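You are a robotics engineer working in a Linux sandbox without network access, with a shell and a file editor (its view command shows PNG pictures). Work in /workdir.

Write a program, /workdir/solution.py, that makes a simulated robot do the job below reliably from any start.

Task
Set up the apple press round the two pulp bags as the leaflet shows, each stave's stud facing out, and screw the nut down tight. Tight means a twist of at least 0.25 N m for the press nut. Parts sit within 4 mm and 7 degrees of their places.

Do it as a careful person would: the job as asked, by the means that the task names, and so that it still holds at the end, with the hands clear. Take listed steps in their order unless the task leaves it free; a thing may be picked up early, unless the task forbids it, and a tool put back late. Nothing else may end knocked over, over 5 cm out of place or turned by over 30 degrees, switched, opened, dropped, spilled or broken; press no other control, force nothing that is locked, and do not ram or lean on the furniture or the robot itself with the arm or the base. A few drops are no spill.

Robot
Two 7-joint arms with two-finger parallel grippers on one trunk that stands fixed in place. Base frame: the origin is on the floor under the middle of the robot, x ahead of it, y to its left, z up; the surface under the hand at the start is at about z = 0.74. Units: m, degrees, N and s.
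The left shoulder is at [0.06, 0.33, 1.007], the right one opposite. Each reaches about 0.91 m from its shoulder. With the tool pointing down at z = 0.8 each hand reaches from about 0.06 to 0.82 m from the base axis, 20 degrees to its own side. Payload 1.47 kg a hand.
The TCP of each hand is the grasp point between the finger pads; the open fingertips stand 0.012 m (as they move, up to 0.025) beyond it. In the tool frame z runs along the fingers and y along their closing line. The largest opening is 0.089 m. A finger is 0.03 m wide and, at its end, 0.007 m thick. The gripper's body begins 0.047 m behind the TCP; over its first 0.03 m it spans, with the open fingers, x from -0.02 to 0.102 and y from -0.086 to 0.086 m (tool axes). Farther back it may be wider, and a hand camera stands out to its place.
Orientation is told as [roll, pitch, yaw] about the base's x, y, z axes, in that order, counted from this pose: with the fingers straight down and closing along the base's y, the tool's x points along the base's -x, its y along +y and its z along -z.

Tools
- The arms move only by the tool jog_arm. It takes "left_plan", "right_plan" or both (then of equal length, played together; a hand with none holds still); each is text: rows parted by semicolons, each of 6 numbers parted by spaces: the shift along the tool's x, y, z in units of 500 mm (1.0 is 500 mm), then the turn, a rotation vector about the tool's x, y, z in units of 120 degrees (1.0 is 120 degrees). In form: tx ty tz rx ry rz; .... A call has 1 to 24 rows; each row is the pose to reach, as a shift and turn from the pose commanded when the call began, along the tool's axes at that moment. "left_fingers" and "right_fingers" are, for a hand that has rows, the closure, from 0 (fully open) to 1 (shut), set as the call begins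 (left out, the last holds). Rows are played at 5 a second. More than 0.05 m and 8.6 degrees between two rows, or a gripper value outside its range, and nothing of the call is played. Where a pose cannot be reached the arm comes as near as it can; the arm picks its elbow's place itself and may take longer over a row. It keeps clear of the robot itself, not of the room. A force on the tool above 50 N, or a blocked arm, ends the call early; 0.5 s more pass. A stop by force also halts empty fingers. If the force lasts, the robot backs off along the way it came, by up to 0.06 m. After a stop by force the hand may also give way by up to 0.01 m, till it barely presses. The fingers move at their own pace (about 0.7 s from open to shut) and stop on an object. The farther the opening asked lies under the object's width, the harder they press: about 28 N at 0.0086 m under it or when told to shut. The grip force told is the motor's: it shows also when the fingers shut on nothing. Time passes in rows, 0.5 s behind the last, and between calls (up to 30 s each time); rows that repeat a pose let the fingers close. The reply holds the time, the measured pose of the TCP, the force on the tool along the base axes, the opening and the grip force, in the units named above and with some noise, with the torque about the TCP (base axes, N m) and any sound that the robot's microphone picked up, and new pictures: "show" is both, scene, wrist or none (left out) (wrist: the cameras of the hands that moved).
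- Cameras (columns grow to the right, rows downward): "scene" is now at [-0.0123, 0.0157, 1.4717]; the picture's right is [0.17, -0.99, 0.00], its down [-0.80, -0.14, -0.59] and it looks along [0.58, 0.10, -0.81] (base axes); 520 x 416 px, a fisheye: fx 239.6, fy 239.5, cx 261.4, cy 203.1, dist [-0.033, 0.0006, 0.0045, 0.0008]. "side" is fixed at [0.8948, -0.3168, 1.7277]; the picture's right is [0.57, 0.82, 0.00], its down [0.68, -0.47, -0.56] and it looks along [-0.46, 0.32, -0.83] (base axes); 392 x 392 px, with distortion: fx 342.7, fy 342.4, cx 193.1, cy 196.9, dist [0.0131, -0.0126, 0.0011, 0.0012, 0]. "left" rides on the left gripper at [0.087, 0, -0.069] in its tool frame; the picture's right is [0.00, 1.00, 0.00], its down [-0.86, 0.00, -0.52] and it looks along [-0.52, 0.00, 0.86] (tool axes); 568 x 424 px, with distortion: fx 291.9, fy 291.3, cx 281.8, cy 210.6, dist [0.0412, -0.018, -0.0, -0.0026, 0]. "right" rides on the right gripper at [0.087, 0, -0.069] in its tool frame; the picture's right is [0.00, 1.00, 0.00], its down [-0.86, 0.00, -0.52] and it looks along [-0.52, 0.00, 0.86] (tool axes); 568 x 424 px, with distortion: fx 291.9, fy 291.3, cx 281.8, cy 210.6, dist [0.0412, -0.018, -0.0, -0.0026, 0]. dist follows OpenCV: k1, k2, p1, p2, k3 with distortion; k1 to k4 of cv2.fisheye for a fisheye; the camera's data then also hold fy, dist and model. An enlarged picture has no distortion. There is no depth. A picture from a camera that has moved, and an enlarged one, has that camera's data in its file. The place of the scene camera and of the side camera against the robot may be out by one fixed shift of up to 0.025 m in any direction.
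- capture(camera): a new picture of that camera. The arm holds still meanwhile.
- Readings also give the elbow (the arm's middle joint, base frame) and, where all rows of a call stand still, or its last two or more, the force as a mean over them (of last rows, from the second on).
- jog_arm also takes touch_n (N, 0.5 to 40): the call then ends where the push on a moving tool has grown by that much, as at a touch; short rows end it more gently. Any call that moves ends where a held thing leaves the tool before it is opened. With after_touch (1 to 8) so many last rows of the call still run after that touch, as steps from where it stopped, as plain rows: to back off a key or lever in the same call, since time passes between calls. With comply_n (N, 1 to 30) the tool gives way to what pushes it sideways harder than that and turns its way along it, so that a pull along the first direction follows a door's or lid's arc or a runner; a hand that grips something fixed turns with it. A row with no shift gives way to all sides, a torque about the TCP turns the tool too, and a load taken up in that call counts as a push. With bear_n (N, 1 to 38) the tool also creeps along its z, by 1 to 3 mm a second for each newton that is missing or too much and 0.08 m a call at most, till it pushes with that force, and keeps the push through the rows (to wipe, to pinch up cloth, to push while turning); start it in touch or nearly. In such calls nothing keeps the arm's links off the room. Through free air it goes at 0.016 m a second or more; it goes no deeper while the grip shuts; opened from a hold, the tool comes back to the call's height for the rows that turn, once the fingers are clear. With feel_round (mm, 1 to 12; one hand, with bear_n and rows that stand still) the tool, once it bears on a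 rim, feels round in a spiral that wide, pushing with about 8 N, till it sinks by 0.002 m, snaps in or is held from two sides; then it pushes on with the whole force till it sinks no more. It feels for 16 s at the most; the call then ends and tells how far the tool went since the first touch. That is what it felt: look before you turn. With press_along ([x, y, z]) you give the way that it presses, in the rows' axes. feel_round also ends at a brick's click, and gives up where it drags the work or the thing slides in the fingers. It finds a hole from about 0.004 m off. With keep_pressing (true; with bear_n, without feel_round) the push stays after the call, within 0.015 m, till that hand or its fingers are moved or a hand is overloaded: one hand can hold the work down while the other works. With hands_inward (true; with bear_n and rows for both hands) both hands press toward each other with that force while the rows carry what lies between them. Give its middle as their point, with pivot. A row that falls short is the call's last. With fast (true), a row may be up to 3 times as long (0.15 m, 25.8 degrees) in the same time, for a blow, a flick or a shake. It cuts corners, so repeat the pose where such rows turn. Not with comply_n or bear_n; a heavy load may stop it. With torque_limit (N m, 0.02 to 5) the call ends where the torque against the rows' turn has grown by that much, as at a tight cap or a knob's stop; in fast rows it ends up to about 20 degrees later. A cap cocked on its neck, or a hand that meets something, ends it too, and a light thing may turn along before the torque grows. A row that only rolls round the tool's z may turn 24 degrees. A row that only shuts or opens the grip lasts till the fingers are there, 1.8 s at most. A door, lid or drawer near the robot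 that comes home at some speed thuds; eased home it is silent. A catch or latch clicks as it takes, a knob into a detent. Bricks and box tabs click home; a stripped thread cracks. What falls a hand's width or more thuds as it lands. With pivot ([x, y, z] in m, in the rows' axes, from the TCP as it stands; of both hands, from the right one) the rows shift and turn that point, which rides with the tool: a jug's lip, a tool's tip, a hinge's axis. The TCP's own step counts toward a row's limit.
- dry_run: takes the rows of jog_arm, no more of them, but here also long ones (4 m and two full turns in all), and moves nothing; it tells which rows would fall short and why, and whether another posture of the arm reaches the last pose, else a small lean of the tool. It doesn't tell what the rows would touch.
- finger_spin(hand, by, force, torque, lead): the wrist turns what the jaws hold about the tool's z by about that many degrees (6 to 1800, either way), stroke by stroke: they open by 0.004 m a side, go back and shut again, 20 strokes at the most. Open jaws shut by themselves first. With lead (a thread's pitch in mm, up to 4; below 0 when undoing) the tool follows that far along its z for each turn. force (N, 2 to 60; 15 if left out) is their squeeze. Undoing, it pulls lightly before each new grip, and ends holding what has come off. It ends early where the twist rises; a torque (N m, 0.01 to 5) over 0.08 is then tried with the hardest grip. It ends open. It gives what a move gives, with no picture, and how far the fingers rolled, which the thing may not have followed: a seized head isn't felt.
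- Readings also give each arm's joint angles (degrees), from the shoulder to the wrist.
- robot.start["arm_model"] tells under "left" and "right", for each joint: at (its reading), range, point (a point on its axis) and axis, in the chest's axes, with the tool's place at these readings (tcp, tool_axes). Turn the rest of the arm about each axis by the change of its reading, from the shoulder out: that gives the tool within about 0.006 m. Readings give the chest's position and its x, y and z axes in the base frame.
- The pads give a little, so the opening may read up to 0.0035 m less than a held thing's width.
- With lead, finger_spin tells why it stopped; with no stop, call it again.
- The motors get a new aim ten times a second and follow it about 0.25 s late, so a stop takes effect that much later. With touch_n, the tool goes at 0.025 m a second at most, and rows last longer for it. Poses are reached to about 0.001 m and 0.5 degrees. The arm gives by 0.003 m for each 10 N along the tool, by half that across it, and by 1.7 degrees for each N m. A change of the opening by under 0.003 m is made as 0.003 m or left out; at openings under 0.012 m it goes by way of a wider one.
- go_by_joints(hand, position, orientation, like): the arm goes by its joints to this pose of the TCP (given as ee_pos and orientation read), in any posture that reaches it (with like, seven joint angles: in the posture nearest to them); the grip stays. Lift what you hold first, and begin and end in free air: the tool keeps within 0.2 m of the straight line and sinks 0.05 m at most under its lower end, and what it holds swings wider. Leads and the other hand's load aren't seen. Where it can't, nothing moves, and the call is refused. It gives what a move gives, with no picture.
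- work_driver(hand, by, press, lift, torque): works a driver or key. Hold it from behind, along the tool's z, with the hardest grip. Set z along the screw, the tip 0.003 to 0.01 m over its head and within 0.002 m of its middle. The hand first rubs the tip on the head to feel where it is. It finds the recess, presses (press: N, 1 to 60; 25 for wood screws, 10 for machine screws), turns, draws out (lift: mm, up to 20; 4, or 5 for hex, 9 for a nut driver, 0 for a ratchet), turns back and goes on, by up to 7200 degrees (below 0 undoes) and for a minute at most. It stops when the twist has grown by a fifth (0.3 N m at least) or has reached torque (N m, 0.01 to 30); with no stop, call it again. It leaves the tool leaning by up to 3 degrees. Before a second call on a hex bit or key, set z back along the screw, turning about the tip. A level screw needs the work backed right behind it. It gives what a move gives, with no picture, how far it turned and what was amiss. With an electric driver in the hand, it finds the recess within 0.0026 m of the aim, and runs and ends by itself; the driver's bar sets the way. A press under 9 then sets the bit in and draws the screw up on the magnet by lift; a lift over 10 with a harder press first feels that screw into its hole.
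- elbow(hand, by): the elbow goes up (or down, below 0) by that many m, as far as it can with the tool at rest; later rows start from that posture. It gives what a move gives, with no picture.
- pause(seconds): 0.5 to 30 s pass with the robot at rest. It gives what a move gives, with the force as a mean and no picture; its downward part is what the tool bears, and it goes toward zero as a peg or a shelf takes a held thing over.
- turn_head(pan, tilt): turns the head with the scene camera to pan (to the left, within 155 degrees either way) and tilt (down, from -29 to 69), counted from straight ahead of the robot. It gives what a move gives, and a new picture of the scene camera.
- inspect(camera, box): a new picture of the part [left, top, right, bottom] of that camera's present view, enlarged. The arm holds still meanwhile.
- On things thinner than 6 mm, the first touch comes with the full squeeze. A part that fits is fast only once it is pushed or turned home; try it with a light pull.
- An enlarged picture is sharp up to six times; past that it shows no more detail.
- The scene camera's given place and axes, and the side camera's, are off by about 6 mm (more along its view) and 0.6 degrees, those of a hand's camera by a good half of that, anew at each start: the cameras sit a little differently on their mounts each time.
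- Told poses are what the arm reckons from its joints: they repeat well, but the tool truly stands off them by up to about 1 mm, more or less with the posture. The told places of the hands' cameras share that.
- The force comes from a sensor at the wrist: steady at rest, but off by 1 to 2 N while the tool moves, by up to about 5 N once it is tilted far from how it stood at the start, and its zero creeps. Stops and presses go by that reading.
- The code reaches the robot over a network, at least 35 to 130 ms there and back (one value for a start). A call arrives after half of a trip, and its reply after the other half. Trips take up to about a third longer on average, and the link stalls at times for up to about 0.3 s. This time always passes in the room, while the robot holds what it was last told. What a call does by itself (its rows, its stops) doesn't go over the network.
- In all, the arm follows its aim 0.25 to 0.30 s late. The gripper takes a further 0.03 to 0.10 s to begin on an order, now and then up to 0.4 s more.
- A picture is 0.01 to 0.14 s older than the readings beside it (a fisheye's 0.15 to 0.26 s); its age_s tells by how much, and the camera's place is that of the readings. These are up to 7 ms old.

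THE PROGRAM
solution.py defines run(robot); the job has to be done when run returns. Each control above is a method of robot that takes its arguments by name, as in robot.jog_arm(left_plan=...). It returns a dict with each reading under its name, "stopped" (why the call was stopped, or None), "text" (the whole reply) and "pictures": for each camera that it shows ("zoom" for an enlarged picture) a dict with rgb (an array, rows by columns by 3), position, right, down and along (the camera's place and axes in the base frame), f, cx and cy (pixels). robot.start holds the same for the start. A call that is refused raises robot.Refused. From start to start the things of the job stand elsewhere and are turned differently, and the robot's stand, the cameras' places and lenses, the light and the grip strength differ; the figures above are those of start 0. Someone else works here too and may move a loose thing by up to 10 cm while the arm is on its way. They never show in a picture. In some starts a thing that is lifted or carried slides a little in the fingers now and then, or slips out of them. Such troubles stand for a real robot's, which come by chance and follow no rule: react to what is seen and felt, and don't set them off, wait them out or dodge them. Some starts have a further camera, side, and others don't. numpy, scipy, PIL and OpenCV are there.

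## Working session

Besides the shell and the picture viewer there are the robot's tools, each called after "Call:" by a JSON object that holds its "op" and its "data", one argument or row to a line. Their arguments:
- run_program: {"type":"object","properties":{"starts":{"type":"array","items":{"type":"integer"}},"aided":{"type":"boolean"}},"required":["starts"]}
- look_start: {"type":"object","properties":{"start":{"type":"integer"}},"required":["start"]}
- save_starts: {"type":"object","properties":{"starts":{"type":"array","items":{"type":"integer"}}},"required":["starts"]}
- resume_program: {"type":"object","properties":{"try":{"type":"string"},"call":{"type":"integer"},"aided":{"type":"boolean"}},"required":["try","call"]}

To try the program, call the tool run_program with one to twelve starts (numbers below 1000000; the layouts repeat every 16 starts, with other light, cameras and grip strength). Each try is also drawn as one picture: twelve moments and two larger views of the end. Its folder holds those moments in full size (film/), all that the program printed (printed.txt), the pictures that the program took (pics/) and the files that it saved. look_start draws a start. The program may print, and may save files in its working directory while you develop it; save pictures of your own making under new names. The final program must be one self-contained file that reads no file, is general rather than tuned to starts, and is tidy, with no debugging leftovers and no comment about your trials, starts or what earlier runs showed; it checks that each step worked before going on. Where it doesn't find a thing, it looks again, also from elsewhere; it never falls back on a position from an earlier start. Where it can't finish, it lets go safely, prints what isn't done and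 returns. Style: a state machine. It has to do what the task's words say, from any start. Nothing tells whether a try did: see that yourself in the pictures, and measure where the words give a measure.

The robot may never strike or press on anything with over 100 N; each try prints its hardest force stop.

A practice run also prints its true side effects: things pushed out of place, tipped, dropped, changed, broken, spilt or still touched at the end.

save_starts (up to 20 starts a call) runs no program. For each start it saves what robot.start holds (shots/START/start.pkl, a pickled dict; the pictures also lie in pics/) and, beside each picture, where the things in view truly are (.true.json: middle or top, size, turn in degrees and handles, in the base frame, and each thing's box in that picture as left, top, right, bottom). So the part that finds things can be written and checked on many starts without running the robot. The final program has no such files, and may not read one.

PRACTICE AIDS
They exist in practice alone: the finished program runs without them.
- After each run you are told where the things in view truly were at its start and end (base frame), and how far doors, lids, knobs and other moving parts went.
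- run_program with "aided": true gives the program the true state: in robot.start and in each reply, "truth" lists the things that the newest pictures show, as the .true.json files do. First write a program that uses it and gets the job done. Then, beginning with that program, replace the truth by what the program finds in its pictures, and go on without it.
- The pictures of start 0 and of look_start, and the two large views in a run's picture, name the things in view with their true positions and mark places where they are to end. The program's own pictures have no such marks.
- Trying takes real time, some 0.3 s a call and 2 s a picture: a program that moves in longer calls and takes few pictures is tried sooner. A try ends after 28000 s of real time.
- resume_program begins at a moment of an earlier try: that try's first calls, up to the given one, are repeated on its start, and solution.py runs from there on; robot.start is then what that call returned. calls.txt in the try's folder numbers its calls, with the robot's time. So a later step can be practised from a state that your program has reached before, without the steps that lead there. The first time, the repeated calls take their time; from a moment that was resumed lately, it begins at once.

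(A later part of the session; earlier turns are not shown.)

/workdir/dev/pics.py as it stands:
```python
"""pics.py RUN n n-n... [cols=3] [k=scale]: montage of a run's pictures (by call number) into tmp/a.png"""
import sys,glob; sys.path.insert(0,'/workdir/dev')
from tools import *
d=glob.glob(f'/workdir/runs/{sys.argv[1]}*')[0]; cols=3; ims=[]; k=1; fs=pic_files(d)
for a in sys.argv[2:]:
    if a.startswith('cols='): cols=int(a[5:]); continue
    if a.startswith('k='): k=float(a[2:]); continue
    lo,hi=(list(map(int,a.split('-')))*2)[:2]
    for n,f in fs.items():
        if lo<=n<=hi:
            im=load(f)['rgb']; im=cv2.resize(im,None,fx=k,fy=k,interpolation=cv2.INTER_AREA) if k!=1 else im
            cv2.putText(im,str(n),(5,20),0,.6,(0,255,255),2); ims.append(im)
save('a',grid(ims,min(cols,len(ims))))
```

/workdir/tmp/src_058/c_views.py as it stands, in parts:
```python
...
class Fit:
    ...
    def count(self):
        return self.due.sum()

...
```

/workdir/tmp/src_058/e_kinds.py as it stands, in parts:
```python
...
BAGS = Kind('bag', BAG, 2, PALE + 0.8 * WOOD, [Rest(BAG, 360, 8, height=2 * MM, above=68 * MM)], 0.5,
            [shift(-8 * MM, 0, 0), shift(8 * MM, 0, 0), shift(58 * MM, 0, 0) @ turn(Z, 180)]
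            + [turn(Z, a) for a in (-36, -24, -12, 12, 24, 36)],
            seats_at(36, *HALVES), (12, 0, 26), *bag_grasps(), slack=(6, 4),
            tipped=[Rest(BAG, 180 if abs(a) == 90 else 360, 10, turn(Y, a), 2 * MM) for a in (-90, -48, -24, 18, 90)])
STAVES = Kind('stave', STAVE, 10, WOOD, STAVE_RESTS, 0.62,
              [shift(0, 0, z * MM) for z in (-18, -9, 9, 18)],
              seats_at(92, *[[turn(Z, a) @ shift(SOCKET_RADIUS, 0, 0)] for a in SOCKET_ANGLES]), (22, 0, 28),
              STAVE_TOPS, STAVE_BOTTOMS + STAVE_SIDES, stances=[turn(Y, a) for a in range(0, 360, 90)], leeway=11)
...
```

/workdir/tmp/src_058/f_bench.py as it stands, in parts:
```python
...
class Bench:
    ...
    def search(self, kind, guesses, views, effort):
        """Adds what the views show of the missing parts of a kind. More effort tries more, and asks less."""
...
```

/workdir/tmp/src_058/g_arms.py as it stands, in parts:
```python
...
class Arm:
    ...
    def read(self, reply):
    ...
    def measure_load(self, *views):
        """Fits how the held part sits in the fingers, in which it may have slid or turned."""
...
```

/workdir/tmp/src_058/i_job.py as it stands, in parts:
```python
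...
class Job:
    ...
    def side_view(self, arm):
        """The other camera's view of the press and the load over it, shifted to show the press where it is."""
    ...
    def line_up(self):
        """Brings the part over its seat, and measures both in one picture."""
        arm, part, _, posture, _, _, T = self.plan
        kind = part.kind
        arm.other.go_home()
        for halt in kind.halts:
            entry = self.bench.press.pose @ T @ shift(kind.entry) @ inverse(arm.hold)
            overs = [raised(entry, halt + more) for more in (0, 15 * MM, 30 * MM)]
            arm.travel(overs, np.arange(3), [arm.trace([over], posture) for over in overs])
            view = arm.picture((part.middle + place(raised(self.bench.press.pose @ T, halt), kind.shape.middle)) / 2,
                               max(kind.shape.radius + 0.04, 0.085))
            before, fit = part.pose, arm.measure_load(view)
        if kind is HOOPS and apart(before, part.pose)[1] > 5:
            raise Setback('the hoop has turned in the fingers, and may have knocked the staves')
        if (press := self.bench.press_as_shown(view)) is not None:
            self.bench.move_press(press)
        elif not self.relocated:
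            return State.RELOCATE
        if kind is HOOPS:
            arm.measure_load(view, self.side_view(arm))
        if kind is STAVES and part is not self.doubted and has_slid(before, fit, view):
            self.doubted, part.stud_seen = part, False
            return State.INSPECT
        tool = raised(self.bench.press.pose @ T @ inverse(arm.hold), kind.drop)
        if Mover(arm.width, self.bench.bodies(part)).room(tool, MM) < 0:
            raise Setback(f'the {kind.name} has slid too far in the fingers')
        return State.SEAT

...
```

View /workdir/tmp/a.png

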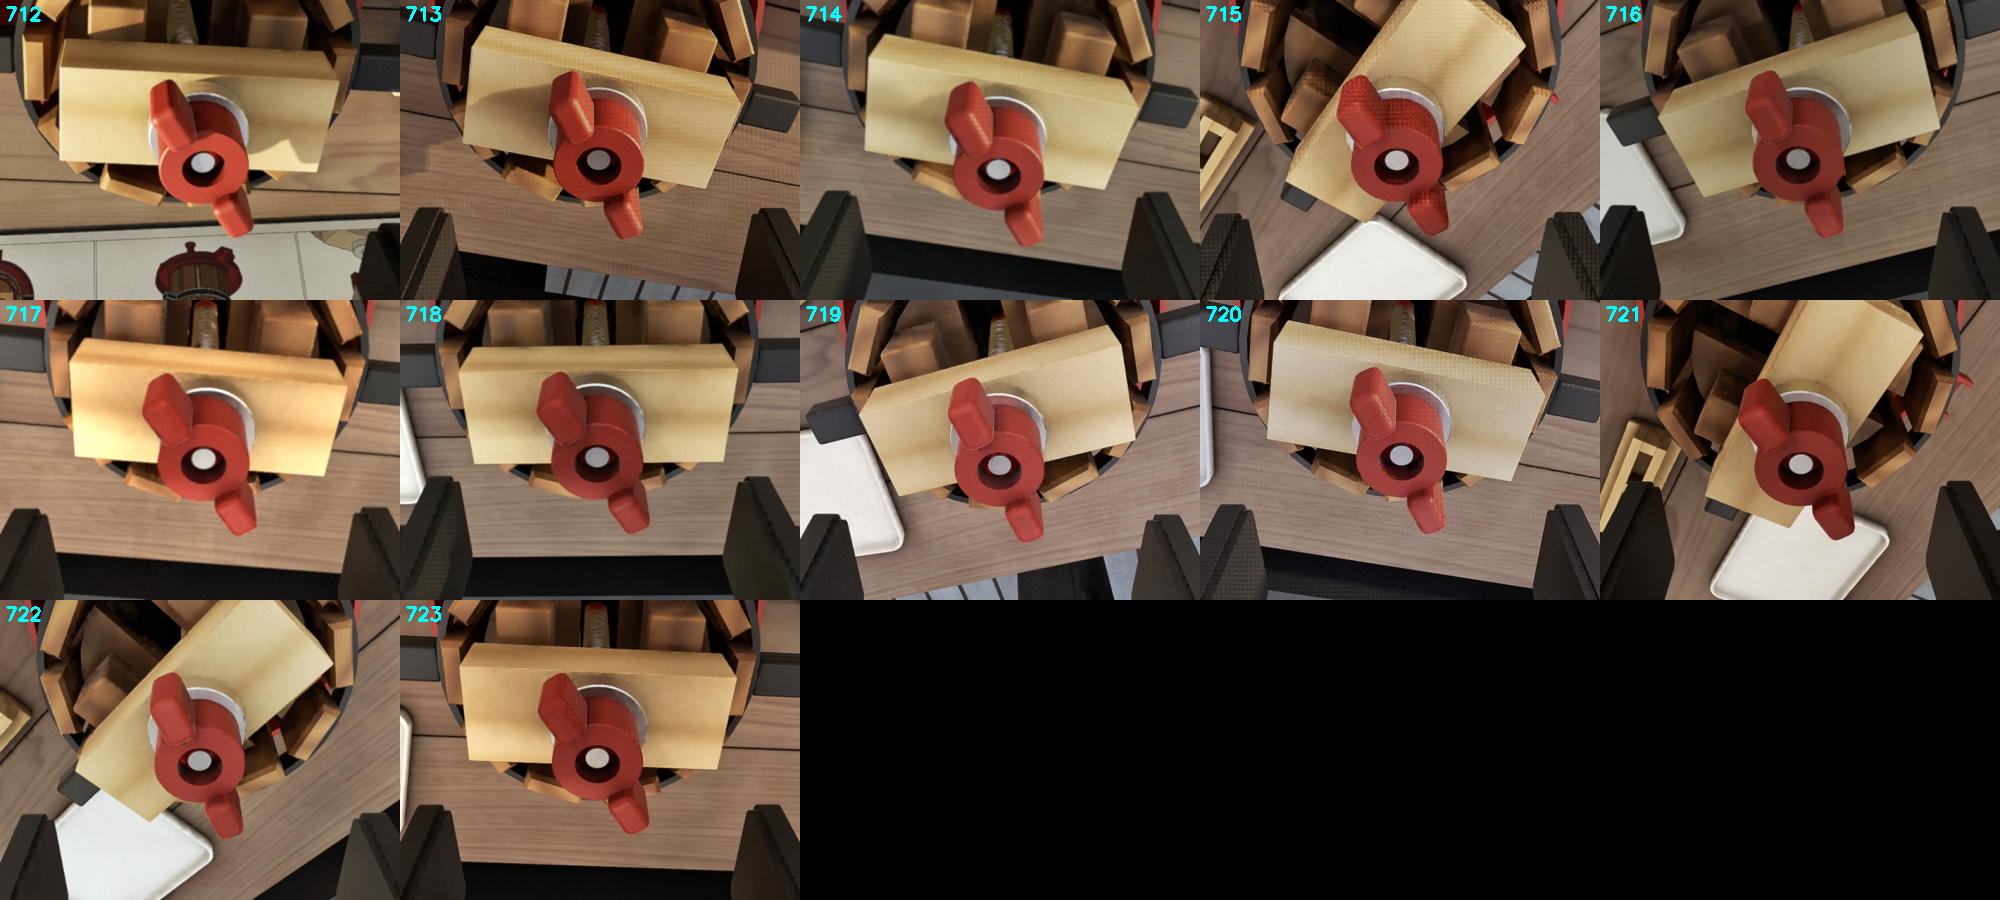

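```bash
cd /workdir && cat dev/snap.py && cat exp/stop_bags.py && grep -n "def measure_load" -A32 src/g_arms.py && grep -n "def grip" -A22 src/g_arms.py && grep -n "def release" -A12 src/g_arms.py && sed -n 1,14p src/g_arms.py && grep -n -i "bag" runs/052_start513/log.txt | head -30
```

```text
"""helpers to look into a snapshot: job=snap('tmp/mock/16',66,'seat')"""
import sys,os; sys.path.insert(0,'/workdir/dev')
exec(compile(open('/workdir/dev/lib.py').read(),'/workdir/dev/lib.py','exec'))
exec(compile(open('/workdir/dev/dev_run.py').read(),'/workdir/dev/dev_run.py','exec'))
def note(*a): print(*[round(float(x),3) if isinstance(x,(float,np.floating)) else x for x in a])
def folder(d): return d if os.path.isdir(d) else glob.glob(f'/workdir/runs/{d}*')[0]
def trace(d): return pickle.load(open(folder(d)+'/trace.pkl','rb'))
def snap(d,n,name=None):
    sn=[x for x in trace(d)['snaps'] if x[0]==n and name in (None,x[1])][0]
    return thaw(sn[2],None)
from tools import pic_files
@functools.cache
def _tr(d): return trace(d)
def readings(d,n):
    R=_tr(d)['replies']
    while 'left_opening' not in R[n][2]: n-=1
    return R[n][2]
def view(d,n,job):
    kw=_tr(d)['replies'][n][1]; r=readings(d,n); arm=job.arms[kw['camera']=='right']
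    return View(load(pic_files(folder(d))[n]),arm.camera,tool_of(r,arm.side),r[arm.side+'_opening'])
def over(v,items,k=2,r=1.,blockers=()):
    im=cv2.resize(v.rgb,None,fx=k,fy=k,interpolation=cv2.INTER_CUBIC)
    for i,(sh,T) in enumerate(items): draw(im,v,sh,T,[(0,255,255),(0,255,0),(255,0,255)][i%3],k,blockers,r)
    return im


STOP_AFTER = lambda job, name: name == 'choose' and len(job.bench.seated(BAGS)) == 2 or job.setbacks > 6
464:    def measure_load(self, *views):
465-        """Fits how the held part sits in the fingers, in which it may have slid or turned."""
466-        part, closing = self.held, abs(self.hold[1, :3])
467-        allowed = spread(*4 - 3.2 * closing, *1.5 + 7 * closing)
468-        blockers = self.bench.bodies(part) + [self.body] * (views[-1].camera is not self.camera)
469-
470-        def fitted(guesses, allowed):
471-            return [Fit(part.shape, T, views, allowed, blockers=blockers, play=0.15) for T in guesses]
472-        fit, = fitted([part.pose], allowed)
473-        if fit.quality < part.kind.sure + 0.2:
474-            ways = [-Z] if points_down(self.tool, 25) else [-Z, self.tool[:3, 2]]
475-            slid = [shift(by * way) @ self.tool @ T @ self.hold for way in ways for by in SLIDES for T in TWISTS]
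476-            fit = favouring(fit, fitted(slid, allowed), 0.08)
477-        if fit.quality < part.kind.sure + (0.2 if part.kind is STAVES and closing[1] > 0.8 else 0.05):
478-            fit = favouring(fit, fitted([fit.pose @ change for change in ASKEW], spread(4, 4, 4, 8, 8, 8)), 0.1)
479-        if fit.quality < part.kind.sure - 0.1:
480-            raise Setback(f'the {part.kind.name} cannot be made out in the {self.side} hand')
481-        part.pose = fit.pose
482-        self.take(part, self.width)
483-        return fit
484-
485-    @property
486-    def is_home(self):
487-        return min(apart(self.tool, T)[0] for T in (self.home, self.aside)) < 0.11
488-
489-    def make_way(self, tool):
490-        """Goes home, or farther aside if the other hand is to work well over on this arm's side."""
491-        if self.sign * tool[1, 3] > 0.2:
492-            with contextlib.suppress(NoWay):
493-                self.travel([self.aside])
494-        self.go_home()
495-
496-    def go_home(self):
191:    def grips(self, width):
192-        return width - 4.5 * MM < self.opening < width + 3.5 * MM
193-
194-    def call(self, control, **arguments):
195-        try:
196-            reply = getattr(self.robot, control)(**arguments)
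197-        except self.robot.Refused as refusal:
198-            raise NoWay(f'{control} was refused: {refusal}') from refusal
199-        self.read(reply)
200-        self.other.read(reply)
201-        for arm in (self, self.other):
202-            if arm.held and arm.opening < 4 * MM:
203-                lost, arm.held = arm.held, None
204-                self.bench.drop(lost)
205-                raise Setback(f'the {lost.kind.name} left the {arm.side} hand')
206-        return reply
207-
208-    def play(self, rows, opening=None, **options):
209-        """Plays poses as rows; tells why they were stopped, if they were."""
210-        if opening is not None:
211-            options[f'{self.side}_fingers'] = float(np.clip(1 - opening / FULL_OPENING, 0, 1))
212-        base = self.tool
213-        for first in range(0, len(rows), 24):
--
450:    def grip(self, part, width):
451-        """Shuts the fingers on a part, which leaves the other hand if that has it."""
452-        opening = self.opening
453-        self.fingers(0)
454-        if not self.grips(width):
455-            self.fingers(opening)
456-            raise Setback(f'the {self.side} hand missed the {part.kind.name}')
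457-        self.other.held = None
458-        self.take(part, width)
459-
460-    def release(self, opening):
461-        self.held = None
462-        self.fingers(opening)
463-
464-    def measure_load(self, *views):
465-        """Fits how the held part sits in the fingers, in which it may have slid or turned."""
466-        part, closing = self.held, abs(self.hold[1, :3])
467-        allowed = spread(*4 - 3.2 * closing, *1.5 + 7 * closing)
468-        blockers = self.bench.bodies(part) + [self.body] * (views[-1].camera is not self.camera)
469-
470-        def fitted(guesses, allowed):
471-            return [Fit(part.shape, T, views, allowed, blockers=blockers, play=0.15) for T in guesses]
472-        fit, = fitted([part.pose], allowed)
460:    def release(self, opening):
461-        self.held = None
462-        self.fingers(opening)
463-
464-    def measure_load(self, *views):
465-        """Fits how the held part sits in the fingers, in which it may have slid or turned."""
466-        part, closing = self.held, abs(self.hold[1, :3])
467-        allowed = spread(*4 - 3.2 * closing, *1.5 + 7 * closing)
468-        blockers = self.bench.bodies(part) + [self.body] * (views[-1].camera is not self.camera)
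469-
470-        def fitted(guesses, allowed):
471-            return [Fit(part.shape, T, views, allowed, blockers=blockers, play=0.15) for T in guesses]
472-        fit, = fitted([part.pose], allowed)


# ---------------------------------------------------------------- the arms

DOWN = pose(np.diag([-1.0, 1.0, -1.0]))
DETOURS = sorted(itertools.product((0, -0.1, -0.2, 0.1), (0, -0.12, 0.12), (0.0, 0.06, 0.14, 0.24)), key=np.linalg.norm)
SIDEWAYS = level(circle(1, 8), 0)
# How a part may have moved in the fingers: slid, turned about the pads' middle, or been caught askew.
SLIDES = np.array([0, 5, 10]) * MM
TWISTS = [shift(0, 0, 15 * MM) @ turn(Y, a) @ shift(0, 0, -15 * MM)
          for a in (0, 4, -4, 8, -8, 13, -13, 20, -20, 29, -29)]
ASKEW = [shift(x * MM, 0, z * MM) @ turn(Z, a) for x in (0, -5, 5) for z in (0, -6, 6) for a in (0, 14, -14, 28, -28)]
FREE, CRUISE = 25 * MM, TABLE + 0.09
EASY_REACH, FULL_REACH, SHOULDER_ROOM = 0.63, 0.645, 0.215
4:   found press:1 leafl:1 rack:2 bag:2 tray:1 bridg:1 hoop:1 washe:1 nut:1 half :2 stave:10 
6:[45 t=64 cpu=46] LOOK Pick l bag at [412 180 783] tip [30 28 80] z [ 0.17  0.   -0.98] opening 0.05 way 2
7:   refit bag True q 0.576 c 0.994 n 53.0 [-0.3 -0.3  0.2  0.   0.  -0.4]
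12:[51 t=106 cpu=46] LINE_UP Placing l bag at [412 180 902] tip [507 -70 857] z [ 0.18 -0.   -0.98] opening 0.048 seat 0
13:   load bag  q 0.592 c 0.0 n 53.0 [ 0.3  1.6  0.3  1.6  0.7 -0.7]
19:   seated bag True q 0.684 c 0.0 n 53.0 [ 0.4  0.1  1.3  0.3 -0.1 -0.5]
21:[60 t=122 cpu=47] LOOK Pick l bag at [413  96 783] tip [ 30 -28  80] z [ 0.17  0.   -0.98] opening 0.05 way 2
22:   refit bag True q 0.582 c 0.996 n 53.0 [ 0.2  0.7  0.2 -0.  -0.   0.1]
27:[65 t=133 cpu=48] LINE_UP Placing l bag at [414  96 903] tip [ 506 -131  856] z [ 0.17  0.   -0.99] opening 0.048 seat 1
28:   load bag  q 0.58 c 0.0 n 53.0 [ 0.2  0.4  0.8 -0.2  0.9  0.7]
34:   seated bag True q 0.638 c 0.0 n 53.0 [ 0.8 -0.2  1.1 -0.   0.5  0.5]
243:   found press:1 leafl:1 rack:2 bag:2 tray:1 bridg:1 hoop:1 washe:1 nut:1 half :2 stave:10 
```

```bash
cd /workdir && cat dev/dev_run.py && python3 dev/pics.py 059_start721 59-78 cols=4; nproc
```

```text
# ---- development harness (not part of the final program)
import base64, io, pickle, time, traceback, zlib
np.set_printoptions(precision=2, suppress=True, linewidth=220)
RESUME = None
STOP_AFTER = None
LOG = []


class Tap:
    def __init__(self, robot, n=0):
        self.robot, self.n, self.t, self.replies = robot, n, robot.start['t'], {}
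        self.start, self.Refused = robot.start, robot.Refused

    def __getattr__(self, name):
        def call(**kw):
            try:
                r = getattr(self.robot, name)(**kw)
            except self.Refused as e:
                note('   REFUSED', name, e); self.replies.setdefault(('refused', self.n), []).append((name, str(e), kw)); raise
            self.n += 1; self.t = r.get('t', self.t)
            self.replies[self.n] = (name, kw, {k: v for k, v in r.items() if k != 'pictures'}, list(r.get('pictures') or {}))
            if r.get('stopped'): note('   stop', self.n, r['stopped'][:150])
            if 'sound' in r.get('text', '') or 'heard' in r.get('text', ''): note('   SOUND', self.n, [l for l in r['text'].splitlines() if 'sound' in l or 'heard' in l])
            return r
        return call


def note(*a):
    line = ' '.join(str(round(float(x), 3)) if isinstance(x, (float, np.floating)) else str(x) for x in a)
    LOG.append(line)
    with open('log.txt', 'a') as f: f.write(line + '\n')


def mm(T):
    x = untwist(T); return np.r_[x[:3] * 1000, np.degrees(x[3:])].round(1)


def _truth(arm):
    t = arm.robot.replies[arm.robot.n][2].get('truth') or []
    h = [x for x in t if 'hoop' in x['name']]; s = [x for x in t if x['name'] == 'stave']
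    if not h or len(s) < 10: return ''
    c = np.array([x['centre'] for x in s])[:, :2] * 1000; m = c.mean(0)
    o = np.argsort(np.degrees(np.arctan2(*(c - m).T[::-1])) % 360)
    return f"{(np.array(h[0]['centre']) * 1000).round()} {h[0]['tilt']} {''.join(str(s[i]['tilt']) for i in o)} r {np.linalg.norm(c - m, axis=1).mean():.2f}"


def _statics():
    out = {}
    for k in KINDS:
        out[id(k)] = ('kind', k.name); out[id(k.shape)] = ('shape', k.name)
        for i, g in enumerate(k.grasps): out[id(g)] = ('grasp', k.name, i)
    return out


def freeze(job):
    st = _statics()
    class P(pickle.Pickler):
        def persistent_id(self, o):
            if o is job.arms[0].robot: return ('robot',)
            if isinstance(o, type) and globals().get(o.__name__) is o: return ('class', o.__name__)
            return st.get(id(o))
    f = io.BytesIO(); P(f).dump(job); return zlib.compress(f.getvalue())


def thaw(data, robot):
    kinds = {k.name: k for k in KINDS}
    class U(pickle.Unpickler):
        def persistent_load(self, p):
            if p[0] == 'robot': return robot
            if p[0] == 'class': return globals()[p[1]]
            k = kinds[p[1]]
            return k if p[0] == 'kind' else k.shape if p[0] == 'shape' else k.grasps[min(p[2], len(k.grasps) - 1)]
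    job = U(io.BytesIO(zlib.decompress(data))).load()
    job.__dict__.setdefault('truings', 3); job.bench.__dict__.setdefault('dropped', np.eye(4))
    for a in job.arms:
        a.chain.shoulders = a.chain.points[1] * [[1, 1, 1], [1, -1, 1]]
        a.__dict__.setdefault('failed', []); a.__dict__.setdefault('aside', shift(0, a.sign * 0.15, 0) @ a.home)
        if 'table_tone' in a.camera.__dict__:
            t = a.camera.__dict__.pop('table_tone')
            a.camera.bench_colour = None if t is None else np.float32(np.exp(t[2] - (t[0] - t[1]) / 3 + np.array([t[0], 0, -t[1]])) - 6)
    for a in job.arms:
        if 'force' in a.__dict__: a.wrench = np.append(a.force, a.moment); job.idle = np.r_[0, 0, 0, 0, 0, job.idle_twist]
    return job


def tell_plan(p):
    if p is None: return ''
    s = f'{type(p).__name__} {p.arm.side[0]} {p.part.kind.name} at {(p.part.middle*1000).round().astype(int)} tip {(place(inverse(p.part.pose), p.tool[:3,3])*1000).round().astype(int) if type(p).__name__ in ("Pick","Drag") else (p.tool[:3,3]*1000).round().astype(int)} z {p.tool[:3,2]}'
    for k in ('opening', 'seat', 'by'):
        if hasattr(p, k): s += f' {k} {np.round(getattr(p, k), 3) if getattr(p, k) is not None else None}'
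    if hasattr(p, 'way'): s += f' way {len(p.way)}'
    return s


SNAPS, FITS = [], []


def _wrap_state(name):
    inner = getattr(Job, name)
    def state(self):
        tap = self.arms[0].robot
        SNAPS.append((tap.n, name, freeze(self)))
        note(f'[{tap.n} t={tap.t:.0f} cpu={time.process_time():.0f}]', name.upper(), tell_plan(self.plan) if name in ('look', 'hand_over', 'line_up') else '')
        if STOP_AFTER and STOP_AFTER(self, name): return State.DONE
        try:
            return inner(self)
        except Setback as e:
            note('   SETBACK', e); raise
    setattr(Job, name, state)


for _s in State:
    if _s is not State.DONE: _wrap_state(_s.name.lower())


def _wrap(owner, name, tell):
    inner = owner[name] if isinstance(owner, dict) else getattr(owner, name)
    def f(*a, **k):
        first = len(FITS); before = tell(*a) if tell else None
        try:
            r = inner(*a, **k)
        except Setback:
            r = 'setback'; raise
        finally:
            best = max(FITS[first:], key=lambda f: f.merit, default=None)
            if before: before(locals().get('r'), best)
            del FITS[first:]
        return r
    owner.__setitem__(name, f) if isinstance(owner, dict) else setattr(owner, name, f)


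_fit_init = Fit.__init__
def _fit(self, *a, **k):
    _fit_init(self, *a, **k); FITS.append(self)
Fit.__init__ = _fit


def _moved(label, part):
    T = part.pose
    return lambda r, f: note('  ', label, part.kind.name, r if isinstance(r, (bool, np.bool_, str)) else '', *(('q', f.quality, 'c', f.cover, 'n', f.count, mm(inverse(T) @ f.pose)) if f else ()))


def _parts(b):
    def tell(r, f):
        note('   found', ' '.join(f'{k.name[:5]}:{len(b.of(k))}' for k in KINDS), 'MISSING ' + ','.join(k.name for k in KINDS if b.missing(k)) if any(map(b.missing, KINDS)) else '')
    return tell


_wrap(Arm, 'nudge', lambda a, g: lambda r, f: note('   nudge', (a.held.pose[:3, 3] * 1000) if a.held else '', round(heading(a.tool)), a.wrench))
_wrap(Bench, 'lean', lambda b, *a: lambda r, f: (r is None or abs(r) > 0.002) and note('   lean', r and r * 1000))
_wrap(Bench, 'fit_on_spindle', lambda b, *a: lambda r, f: note('   nut height', (r.pose[2, 3] - TABLE) * 1000, r.quality))
_wrap(Job, 'tighten', lambda j: lambda r, f, a=j.holder: note('   twist', (a.wrench - j.idle)[5]))
_wrap(Bench, 'refit', lambda b, p, v, m: _moved('refit', p) if len(v) == 1 else (lambda r, f, m=_moved('refit', p): r or m(r, f)))
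_wrap(Bench, 'press_as_shown', lambda b, *a: _moved('press', b.press))
_wrap(Bench, 'is_seated', lambda b, p, *a: _moved('seated', p))
_wrap(Bench, 'survey', lambda b, *a: _parts(b))
_wrap(Arm, 'measure_load', lambda a, *v: _moved('load', a.held))
_wrap(Arm, 'grip', lambda a, p, w: lambda r, f: note('   grip', a.opening * 1000, a.wrench[:3], a.other.wrench[:3]))
_wrap(Arm, 'feel', lambda a, g, *k: lambda r, f: note('   feel', r, mm(inverse(g) @ a.tool), a.wrench))
_wrap(Arm, 'ease_in', lambda a, w, o: lambda r, f: note('   ease', mm(inverse(w[-1]) @ a.tool), a.wrench[:3]))
_wrap(globals(), 'calibrate', lambda p, v: lambda r, f: note('   calibrate', r[1], r[0][:3, 3] * 1000, heading(r[0]), *[mm(inverse(c.told) @ c.mount) for c in dict.fromkeys(w.camera for w in v)]))
_wrap(globals(), 'find_stud', lambda s, v, b: (lambda r, f, T=s.pose: note('   stud', s.stud_seen, 'flip', round(apart(T, s.pose)[1]), np.array([np.median(stud_marks(s.pose @ t, v, b) or np.nan) for t in STAVE_TWINS]))) if len(v) == 1 else None)


def run(robot):
    if RESUME:
        n, name, data = pickle.loads(base64.b85decode(RESUME))
        tap = Tap(robot, n); job = thaw(data, tap); state = State[name.upper()]
    else:
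        tap = Tap(robot); job = Job(tap); state = State.FIND_PRESS
    try:
        job.run(state)
    except Exception:
        note(traceback.format_exc()); print(traceback.format_exc()[-1200:])
    finally:
        note('END', tap.n, tap.t, time.process_time())
        SNAPS.append((tap.n, 'finish', freeze(job)))
        pickle.dump(dict(snaps=SNAPS, replies=tap.replies), open('trace.pkl', 'wb'))
    return job
2
```

View /workdir/tmp/a.png

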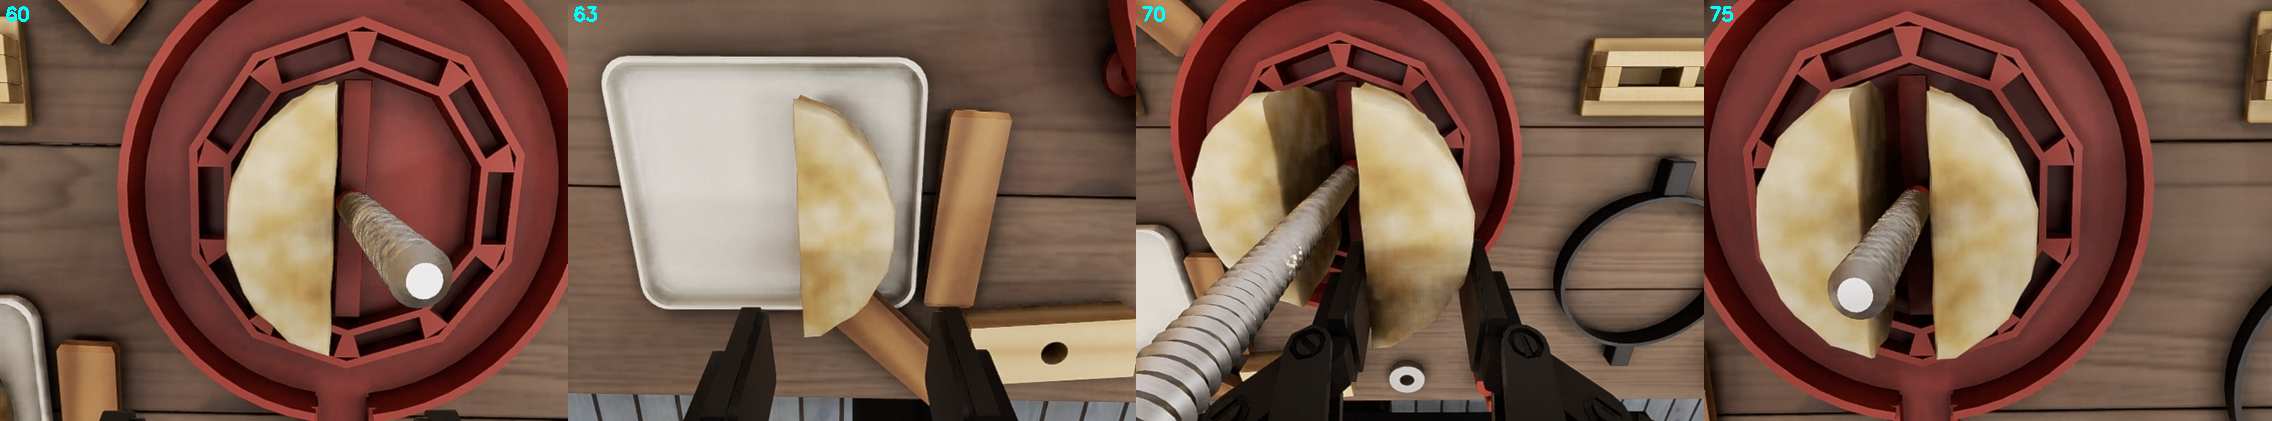

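```bash
cd /workdir && cat > tmp/bagstat.py <<'E'
import glob,re,numpy as np
for d in sorted(glob.glob('runs/05[12]_*')):
    L=open(d+'/log.txt').read().splitlines(); out=[]
    for l in L[:45]:
        v=lambda: np.array(re.findall(r'\[([^\[\]]*)\]',l)[-1].split(),float)
        if 'LOOK Pick' in l and ' bag ' in l: tip=re.search(r'tip \[([^\]]*)\]',l).group(1).split(); pick=l.split()[5]
        if 'refit bag' in l: r=v()
        if 'LINE_UP Placing' in l and ' bag ' in l: z=re.search(r' z \[([^\]]*)\]',l).group(1).split(); seat=int(l.split()[-1]); 
        if 'load bag' in l: ld=v()
        if 'seated bag' in l:
            s=v(); sg=-1 if seat==0 else 1   # world x of the part's y
            mid=lambda a: sg*(a[1]-40*np.radians(a[3])+30*np.radians(a[5]))
            out.append(f'{pick} seat{seat} tip{tip[1]:>4} lean {float(z[0]):+.2f} load mid {mid(ld):+.1f} foot {sg*ld[1]:+.1f} z {ld[2]:+.1f} rx {sg*ld[3]:+.1f} | seen {mid(s):+.1f} z {s[2]:+.1f}')
    print(d[-3:],int(d[-3:])%16,'  ||  '.join(out))
E
python3 tmp/bagstat.py; sed -n 4,36p runs/052_start513/log.txt | cut -c1-170; grep -n "class Fit" -A75 src/c_views.py
```

```text
500 4 l seat0 tip -28 lean -0.17 load mid -2.8 foot -3.3 z -0.5 rx -1.2 | seen +1.7 z -0.8  ||  r seat1 tip  28 lean -0.17 load mid +1.2 foot +1.5 z +1.8 rx +0.4 | seen +0.9 z -0.2
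501 5 l seat0 tip -28 lean -0.17 load mid -1.6 foot -2.4 z -0.0 rx -1.4 | seen +0.5 z -0.7  ||  l seat1 tip  33 lean -0.37 load mid -0.0 foot -0.2 z +1.1 rx -0.1 | seen +0.4 z -0.5
502 6 l seat0 tip -28 lean -0.17 load mid -2.7 foot -4.3 z -0.4 rx -2.8 | seen +1.0 z -0.7  ||  l seat1 tip  33 lean -0.37 load mid -1.5 foot -1.7 z +0.6 rx -0.4 | seen +0.4 z -1.2
503 7 l seat0 tip -28 lean -0.17 load mid -1.7 foot -0.9 z +0.7 rx +0.6 | seen +1.0 z -1.0  ||  r seat1 tip  28 lean -0.18 load mid -0.2 foot -0.3 z +0.7 rx +0.4 | seen +1.1 z -0.6
504 8 l seat0 tip -28 lean -0.18 load mid -2.0 foot -1.4 z +1.0 rx +1.0 | seen +1.3 z -1.1  ||  l seat1 tip -28 lean +0.17 load mid +0.7 foot -0.4 z +0.4 rx -1.3 | seen +1.2 z +0.4
505 9 l seat0 tip -28 lean -0.17 load mid -2.2 foot -3.0 z -0.2 rx -1.4 | seen +1.0 z -0.8  ||  l seat1 tip -28 lean +0.17 load mid +0.6 foot -0.2 z +0.7 rx -0.4 | seen +1.4 z +0.9
506 10 l seat0 tip -28 lean -0.17 load mid -2.0 foot -2.6 z -0.4 rx -1.4 | seen +1.3 z -0.3  ||  l seat1 tip  33 lean -0.38 load mid -0.4 foot +3.2 z -0.2 rx +4.1 | seen +0.8 z -1.2
507 11 l seat0 tip -28 lean -0.17 load mid -2.1 foot -1.0 z +1.2 rx +0.9 | seen +1.0 z -0.5  ||  r seat1 tip  28 lean -0.18 load mid -1.8 foot -3.2 z -0.5 rx -1.8 | seen +0.8 z -0.6
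508 12 l seat0 tip -28 lean -0.17 load mid -2.2 foot -1.4 z +0.9 rx +0.7 | seen +0.8 z -0.4  ||  r seat1 tip  28 lean -0.17 load mid -1.0 foot -1.2 z +1.0 rx +0.2 | seen +1.2 z -0.9
509 13 l seat0 tip -28 lean -0.18 load mid -2.9 foot -1.5 z -1.9 rx +0.9 | seen +1.1 z -0.7
510 14 l seat0 tip -28 lean -0.18 load mid -1.5 foot -3.0 z -0.2 rx -1.8 | seen +0.6 z -1.1  ||  r seat1 tip  28 lean -0.18 load mid -0.6 foot -0.5 z +0.6 rx +0.8 | seen +1.1 z -0.7
511 15 l seat0 tip  28 lean +0.17 load mid -2.3 foot -8.7 z -0.4 rx -8.8 | seen +0.4 z +1.0  ||  l seat1 tip -28 lean +0.18 load mid -1.2 foot -5.0 z +1.1 rx -5.5 | seen +0.1 z +1.3
512 0 l seat0 tip -28 lean -0.17 load mid -0.5 foot -1.8 z +0.2 rx -1.9 | seen +1.1 z -0.7  ||  l seat1 tip  33 lean -0.37 load mid -1.2 foot -0.9 z +1.3 rx +0.1 | seen +0.8 z -1.0
513 1 l seat0 tip  28 lean +0.18 load mid -0.1 foot -1.6 z +0.3 rx -1.6 | seen +0.4 z +1.3  ||  l seat1 tip -28 lean +0.17 load mid +0.9 foot +0.4 z +0.8 rx -0.2 | seen +0.1 z +1.1
514 2 l seat0 tip -28 lean -0.17 load mid -2.5 foot -3.5 z -0.2 rx -1.4 | seen +0.7 z -0.8  ||  r seat1 tip  28 lean -0.17 load mid -1.1 foot -0.6 z +1.0 rx +0.8 | seen +0.6 z -0.4
515 3 l seat0 tip -28 lean -0.17 load mid -3.4 foot -3.8 z -0.6 rx -1.1 | seen +0.8 z -0.5  ||  l seat1 tip -28 lean +0.17 load mid -0.6 foot -1.9 z -0.7 rx -1.5 | seen -0.4 z +1.1
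516 4 l seat0 tip -28 lean -0.17 load mid -2.6 foot -3.4 z -0.5 rx -1.2 | seen +1.0 z -1.0  ||  r seat1 tip  28 lean -0.18 load mid -1.0 foot -0.7 z +0.8 rx +0.6 | seen +1.1 z -0.9
517 5 l seat0 tip -28 lean -0.17 load mid -1.8 foot -3.4 z -0.6 rx -2.1 | seen +1.3 z -1.2  ||  l seat1 tip  33 lean -0.38 load mid -0.2 foot +0.0 z +1.3 rx -0.0 | seen +1.1 z -1.1
518 6 l seat0 tip -28 lean -0.17 load mid -1.8 foot -2.6 z -0.2 rx -1.3 | seen +1.6 z -0.7  ||  l seat1 tip  33 lean -0.38 load mid +0.0 foot +0.1 z +1.7 rx -0.0 | seen +1.5 z -0.9
519 7 l seat0 tip -28 lean -0.17 load mid -1.3 foot -2.8 z -0.5 rx -1.8 | seen +1.5 z -1.0  ||  r seat1 tip  28 lean -0.18 load mid -0.3 foot -1.3 z +0.5 rx -1.8 | seen +1.6 z -0.9
520 8 l seat0 tip -28 lean -0.17 load mid -1.5 foot -0.5 z +1.6 rx +0.8 | seen +1.0 z -0.8  ||  l seat1 tip -28 lean +0.17 load mid +0.2 foot -4.6 z -1.2 rx -6.4 | seen +0.7 z +1.8
521 9 l seat0 tip -28 lean -0.18 load mid -1.5 foot -3.2 z -0.4 rx -1.7 | seen +0.5 z -0.8  ||  l seat1 tip -28 lean +0.17 load mid -1.0 foot -4.7 z -0.8 rx -4.5 | seen -0.2 z +1.2
522 10 l seat0 tip -28 lean -0.18 load mid -2.0 foot -2.7 z -0.0 rx -1.2 | seen +1.2 z -0.4  ||  l seat1 tip  33 lean -0.37 load mid -1.8 foot -1.6 z +1.3 rx +0.2 | seen +0.3 z -0.5
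523 11 l seat0 tip -28 lean -0.18 load mid -1.6 foot -0.7 z +0.8 rx +1.0 | seen +1.3 z -0.4  ||  r seat1 tip  28 lean -0.17 load mid -2.2 foot -2.0 z +0.5 rx +0.7 | seen +1.0 z -1.2
   found press:1 leafl:1 rack:2 bag:2 tray:1 bridg:1 hoop:1 washe:1 nut:1 half :2 stave:10 
[45 t=64 cpu=38] CHOOSE 
[45 t=64 cpu=46] LOOK Pick l bag at [412 180 783] tip [30 28 80] z [ 0.17  0.   -0.98] opening 0.05 way 2
   refit bag True q 0.576 c 0.994 n 53.0 [-0.3 -0.3  0.2  0.   0.  -0.4]
[48 t=98 cpu=46] PICK 
   ease [ 0.4 -0.3 -0.9 -0.2  0.1  0.1] [-0.4 -0.2  0.2]
   grip 37.7 [-0.3 -0.8  0.8] [-0.1  0.1  0. ]
[51 t=106 cpu=46] CARRY 
[51 t=106 cpu=46] LINE_UP Placing l bag at [412 180 902] tip [507 -70 857] z [ 0.18 -0.   -0.98] opening 0.048 seat 0
   load bag  q 0.592 c 0.0 n 53.0 [ 0.3  1.6  0.3  1.6  0.7 -0.7]
   press press base  q 0.943 c 0.0 n 471.0 [-0.4 -0.3 -0.2  0.  -0.  -0.1]
[54 t=112 cpu=47] SEAT 
   stop 56 stopped in row 9 (left hand): the force on the tool changed by as much as was asked; the commanded pose now lies on the row's line, as far along as th
   feel True [ 1.3  0.2 -8.2  0.  -0.3 -0.1] [-0.3   0.   -2.    0.01  0.02  0.02]
[59 t=122 cpu=47] VERIFY 
   seated bag True q 0.684 c 0.0 n 53.0 [ 0.4  0.1  1.3  0.3 -0.1 -0.5]
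[60 t=122 cpu=47] CHOOSE 
[60 t=122 cpu=47] LOOK Pick l bag at [413  96 783] tip [ 30 -28  80] z [ 0.17  0.   -0.98] opening 0.05 way 2
   refit bag True q 0.582 c 0.996 n 53.0 [ 0.2  0.7  0.2 -0.  -0.   0.1]
[62 t=124 cpu=48] PICK 
   ease [-0.1  0.6  0.5  0.2 -0.2 -0. ] [-0.5  0.   0.3]
   grip 37.7 [-0.3  0.   0.2] [-0.2  0.1 -0.1]
[65 t=133 cpu=48] CARRY 
[65 t=133 cpu=48] LINE_UP Placing l bag at [414  96 903] tip [ 506 -131  856] z [ 0.17  0.   -0.99] opening 0.048 seat 1
   load bag  q 0.58 c 0.0 n 53.0 [ 0.2  0.4  0.8 -0.2  0.9  0.7]
   press press base  q 0.929 c 0.0 n 320.0 [ 0.3  0.4  0.1  0.   0.  -0. ]
[69 t=139 cpu=48] SEAT 
   stop 71 stopped in row 9 (left hand): the force on the tool changed by as much as was asked; the commanded pose now lies on the row's line, as far along as th
   feel True [ 1.5  0.2 -8.  -0.1  0.   0.2] [-0.4   0.   -1.6   0.01  0.01  0.01]
[73 t=148 cpu=48] VERIFY 
   seated bag True q 0.638 c 0.0 n 53.0 [ 0.8 -0.2  1.1 -0.   0.5  0.5]
[74 t=148 cpu=48] CHOOSE 
[74 t=148 cpu=51] LOOK Pick l stave at [671 148 747] tip [-18   0  -4] z [-0.07 -0.03 -1.  ] opening 0.039 way 2
157:class Fit:
158-    """A shape's pose fitted to the edges in some views.
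159-
160-    `due` counts the edge points to be seen along each of the shape's axes, and `found` those that were.
161-    `cover` is for the share of the shape that has the right colour. The `allowed` spread is along the
162-    shape's own axes, or else along the bench's. Each view may be shifted by some `play`, as its arm stands off.
163-    """
164-
165-    def __init__(self, shape, guess, views, allowed, reaches=(4, 2.5, 1.5, 1), blockers=(), play=0.5, own=True):
166-        self.pose, self.cover, self.found, self.due = guess, 0.0, np.zeros(3), np.zeros(3)
167-        slips, axes = np.zeros((len(views), 3)), adjoint(np.eye(4) if own else pose(guess[:3, :3].T))
168-        for k, reach in enumerate([*reaches, reaches[-1]]):
169-            if k in (0, len(reaches) - 1):
170-                seen = [visible_edges(shape, self.pose, view, blockers) for view in views]
171-            used = [i for i in range(len(views)) if seen[i].sum() > 3]
172-            if not used:
173-                return
174-            matches = [Match(shape, self.pose @ shift(slips[i]), views[i], reach * MM, seen[i]) for i in used]
175-            maps = np.tile(axes @ np.eye(6, 6 + slips.size), (len(used), 1, 1))
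176-            for A, i in zip(maps, used):
177-                A[:3, 6 + 3 * i:9 + 3 * i] = np.eye(3)
178-            spreads = np.concatenate([allowed, np.full(slips.size, play * MM)])
179-            towards = np.concatenate([untwist(inverse(self.pose) @ guess) @ axes, -slips.ravel()])
180-            x = solve_matches(matches, maps, spreads, towards)
181-            self.pose = self.pose @ twist(axes @ x[:6])
182-            slips += x[6:].reshape(-1, 3)
183-        for match in matches:
184-            self.found += np.bincount(match.directions, match.agreement, 3)
185-            self.due += np.bincount(match.directions, minlength=3)
186-
187-    @property
188-    def count(self):
189-        return self.due.sum()
190-
191-    @property
192-    def quality(self):
193-        return self.found.sum() / (self.count + 8)
194-
195-    @property
196-    def merit(self):
197-        return self.quality + self.cover
198-
199-    def convinces(self, quality):
200-        return self.quality > quality and self.cover > (0.2 if self.quality > quality + 0.1 else 0.4)
201-
202-
203-def favouring(fit, others, bonus):
204-    """The best fit, where the others have to beat the first by a bonus."""
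205-    return max([fit, *others], key=lambda other: other.merit + bonus * (other is fit))
206-
207-
208-def adjoint(T):
209-    """Matrix that takes a twist in the frame T to the frame that T is given in."""
210-    A = np.kron(np.eye(2), T[:3, :3])
211-    A[:3, 3:] = np.cross(T[:3, 3], T[:3, :3].T).T
212-    return A
213-
214-
215-def press_fit(guess, view, blockers=()):
216-    """The press as one view shows it. Its edges run close together, so this starts from all round the guess."""
217-    fits = []
218-    for by in level(np.vstack([(0, 0), circle(4, 6), circle(8, 12)]), 0) * MM:
219-        fits.append(Fit(PRESS, shift(by) @ guess, [view], spread(2, 2, 0.5, 0.01, 0.01, 1), (2.5, 2, 1.5, 1), blockers))
220-        if fits[-1].quality > 0.7:
221-            break
222-    return max(fits, key=lambda fit: fit.quality)
223-
224-
225-def calibrate(press, views):
226-    """Fits the cameras' mounts by the open fingers, and then together with the press's pose."""
227-    cameras = list(dict.fromkeys(view.camera for view in views))
228-    spreads = np.concatenate([spread(10, 10, 0.3, 0.02, 0.02, 5),
229-                              np.tile(spread(4, 4, 4, 0.4, 0.4, 0.4), len(cameras)),
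230-                              np.tile(spread(0.5, 0.5, 0.5, 0.05, 0.05, 0.05), len(views))])
231-    press = guess = on_table(*press[:2, 3], heading(press))
232-    state = np.zeros((len(spreads) // 6, 6))
```

```bash
cd /workdir && python3 - <<'E'
p='src/i_job.py'
s=open(p).read()
old='''            arm.measure_load(view, self.side_view(arm))
        if kind is STAVES and part'''
new='''            arm.measure_load(view, self.side_view(arm))
        if kind is BAGS:
            with contextlib.suppress(NoWay):
                arm.measure_load(view, self.side_view(arm))
        if kind is STAVES and part'''
assert s.count(old)==1
open(p,'w').write(s.replace(old,new))
E
python3 dev/build.py exp/stop_bags.py; grep -n "def look" -A22 src/g_arms.py
```

```text
2717 lines
517:    def look(self, target, sights, distance, costs=0.0):
518-        """Turns the camera to a target along any of the lines of sight, which point away from it."""
519-        eyes = [target + distance * unit(sight) for sight in sights]
520-        goals = [self.camera.aimed(eye, target, yaw) for eye in eyes for yaw in range(0, 360, 30)]
521-        mover = self.mover()
522-        blocked = [0 if mover.is_free(goal) else np.inf for goal in goals]
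523-        return self.travel(goals, np.repeat(costs + np.zeros(len(sights)), 12) + blocked) // 12
```

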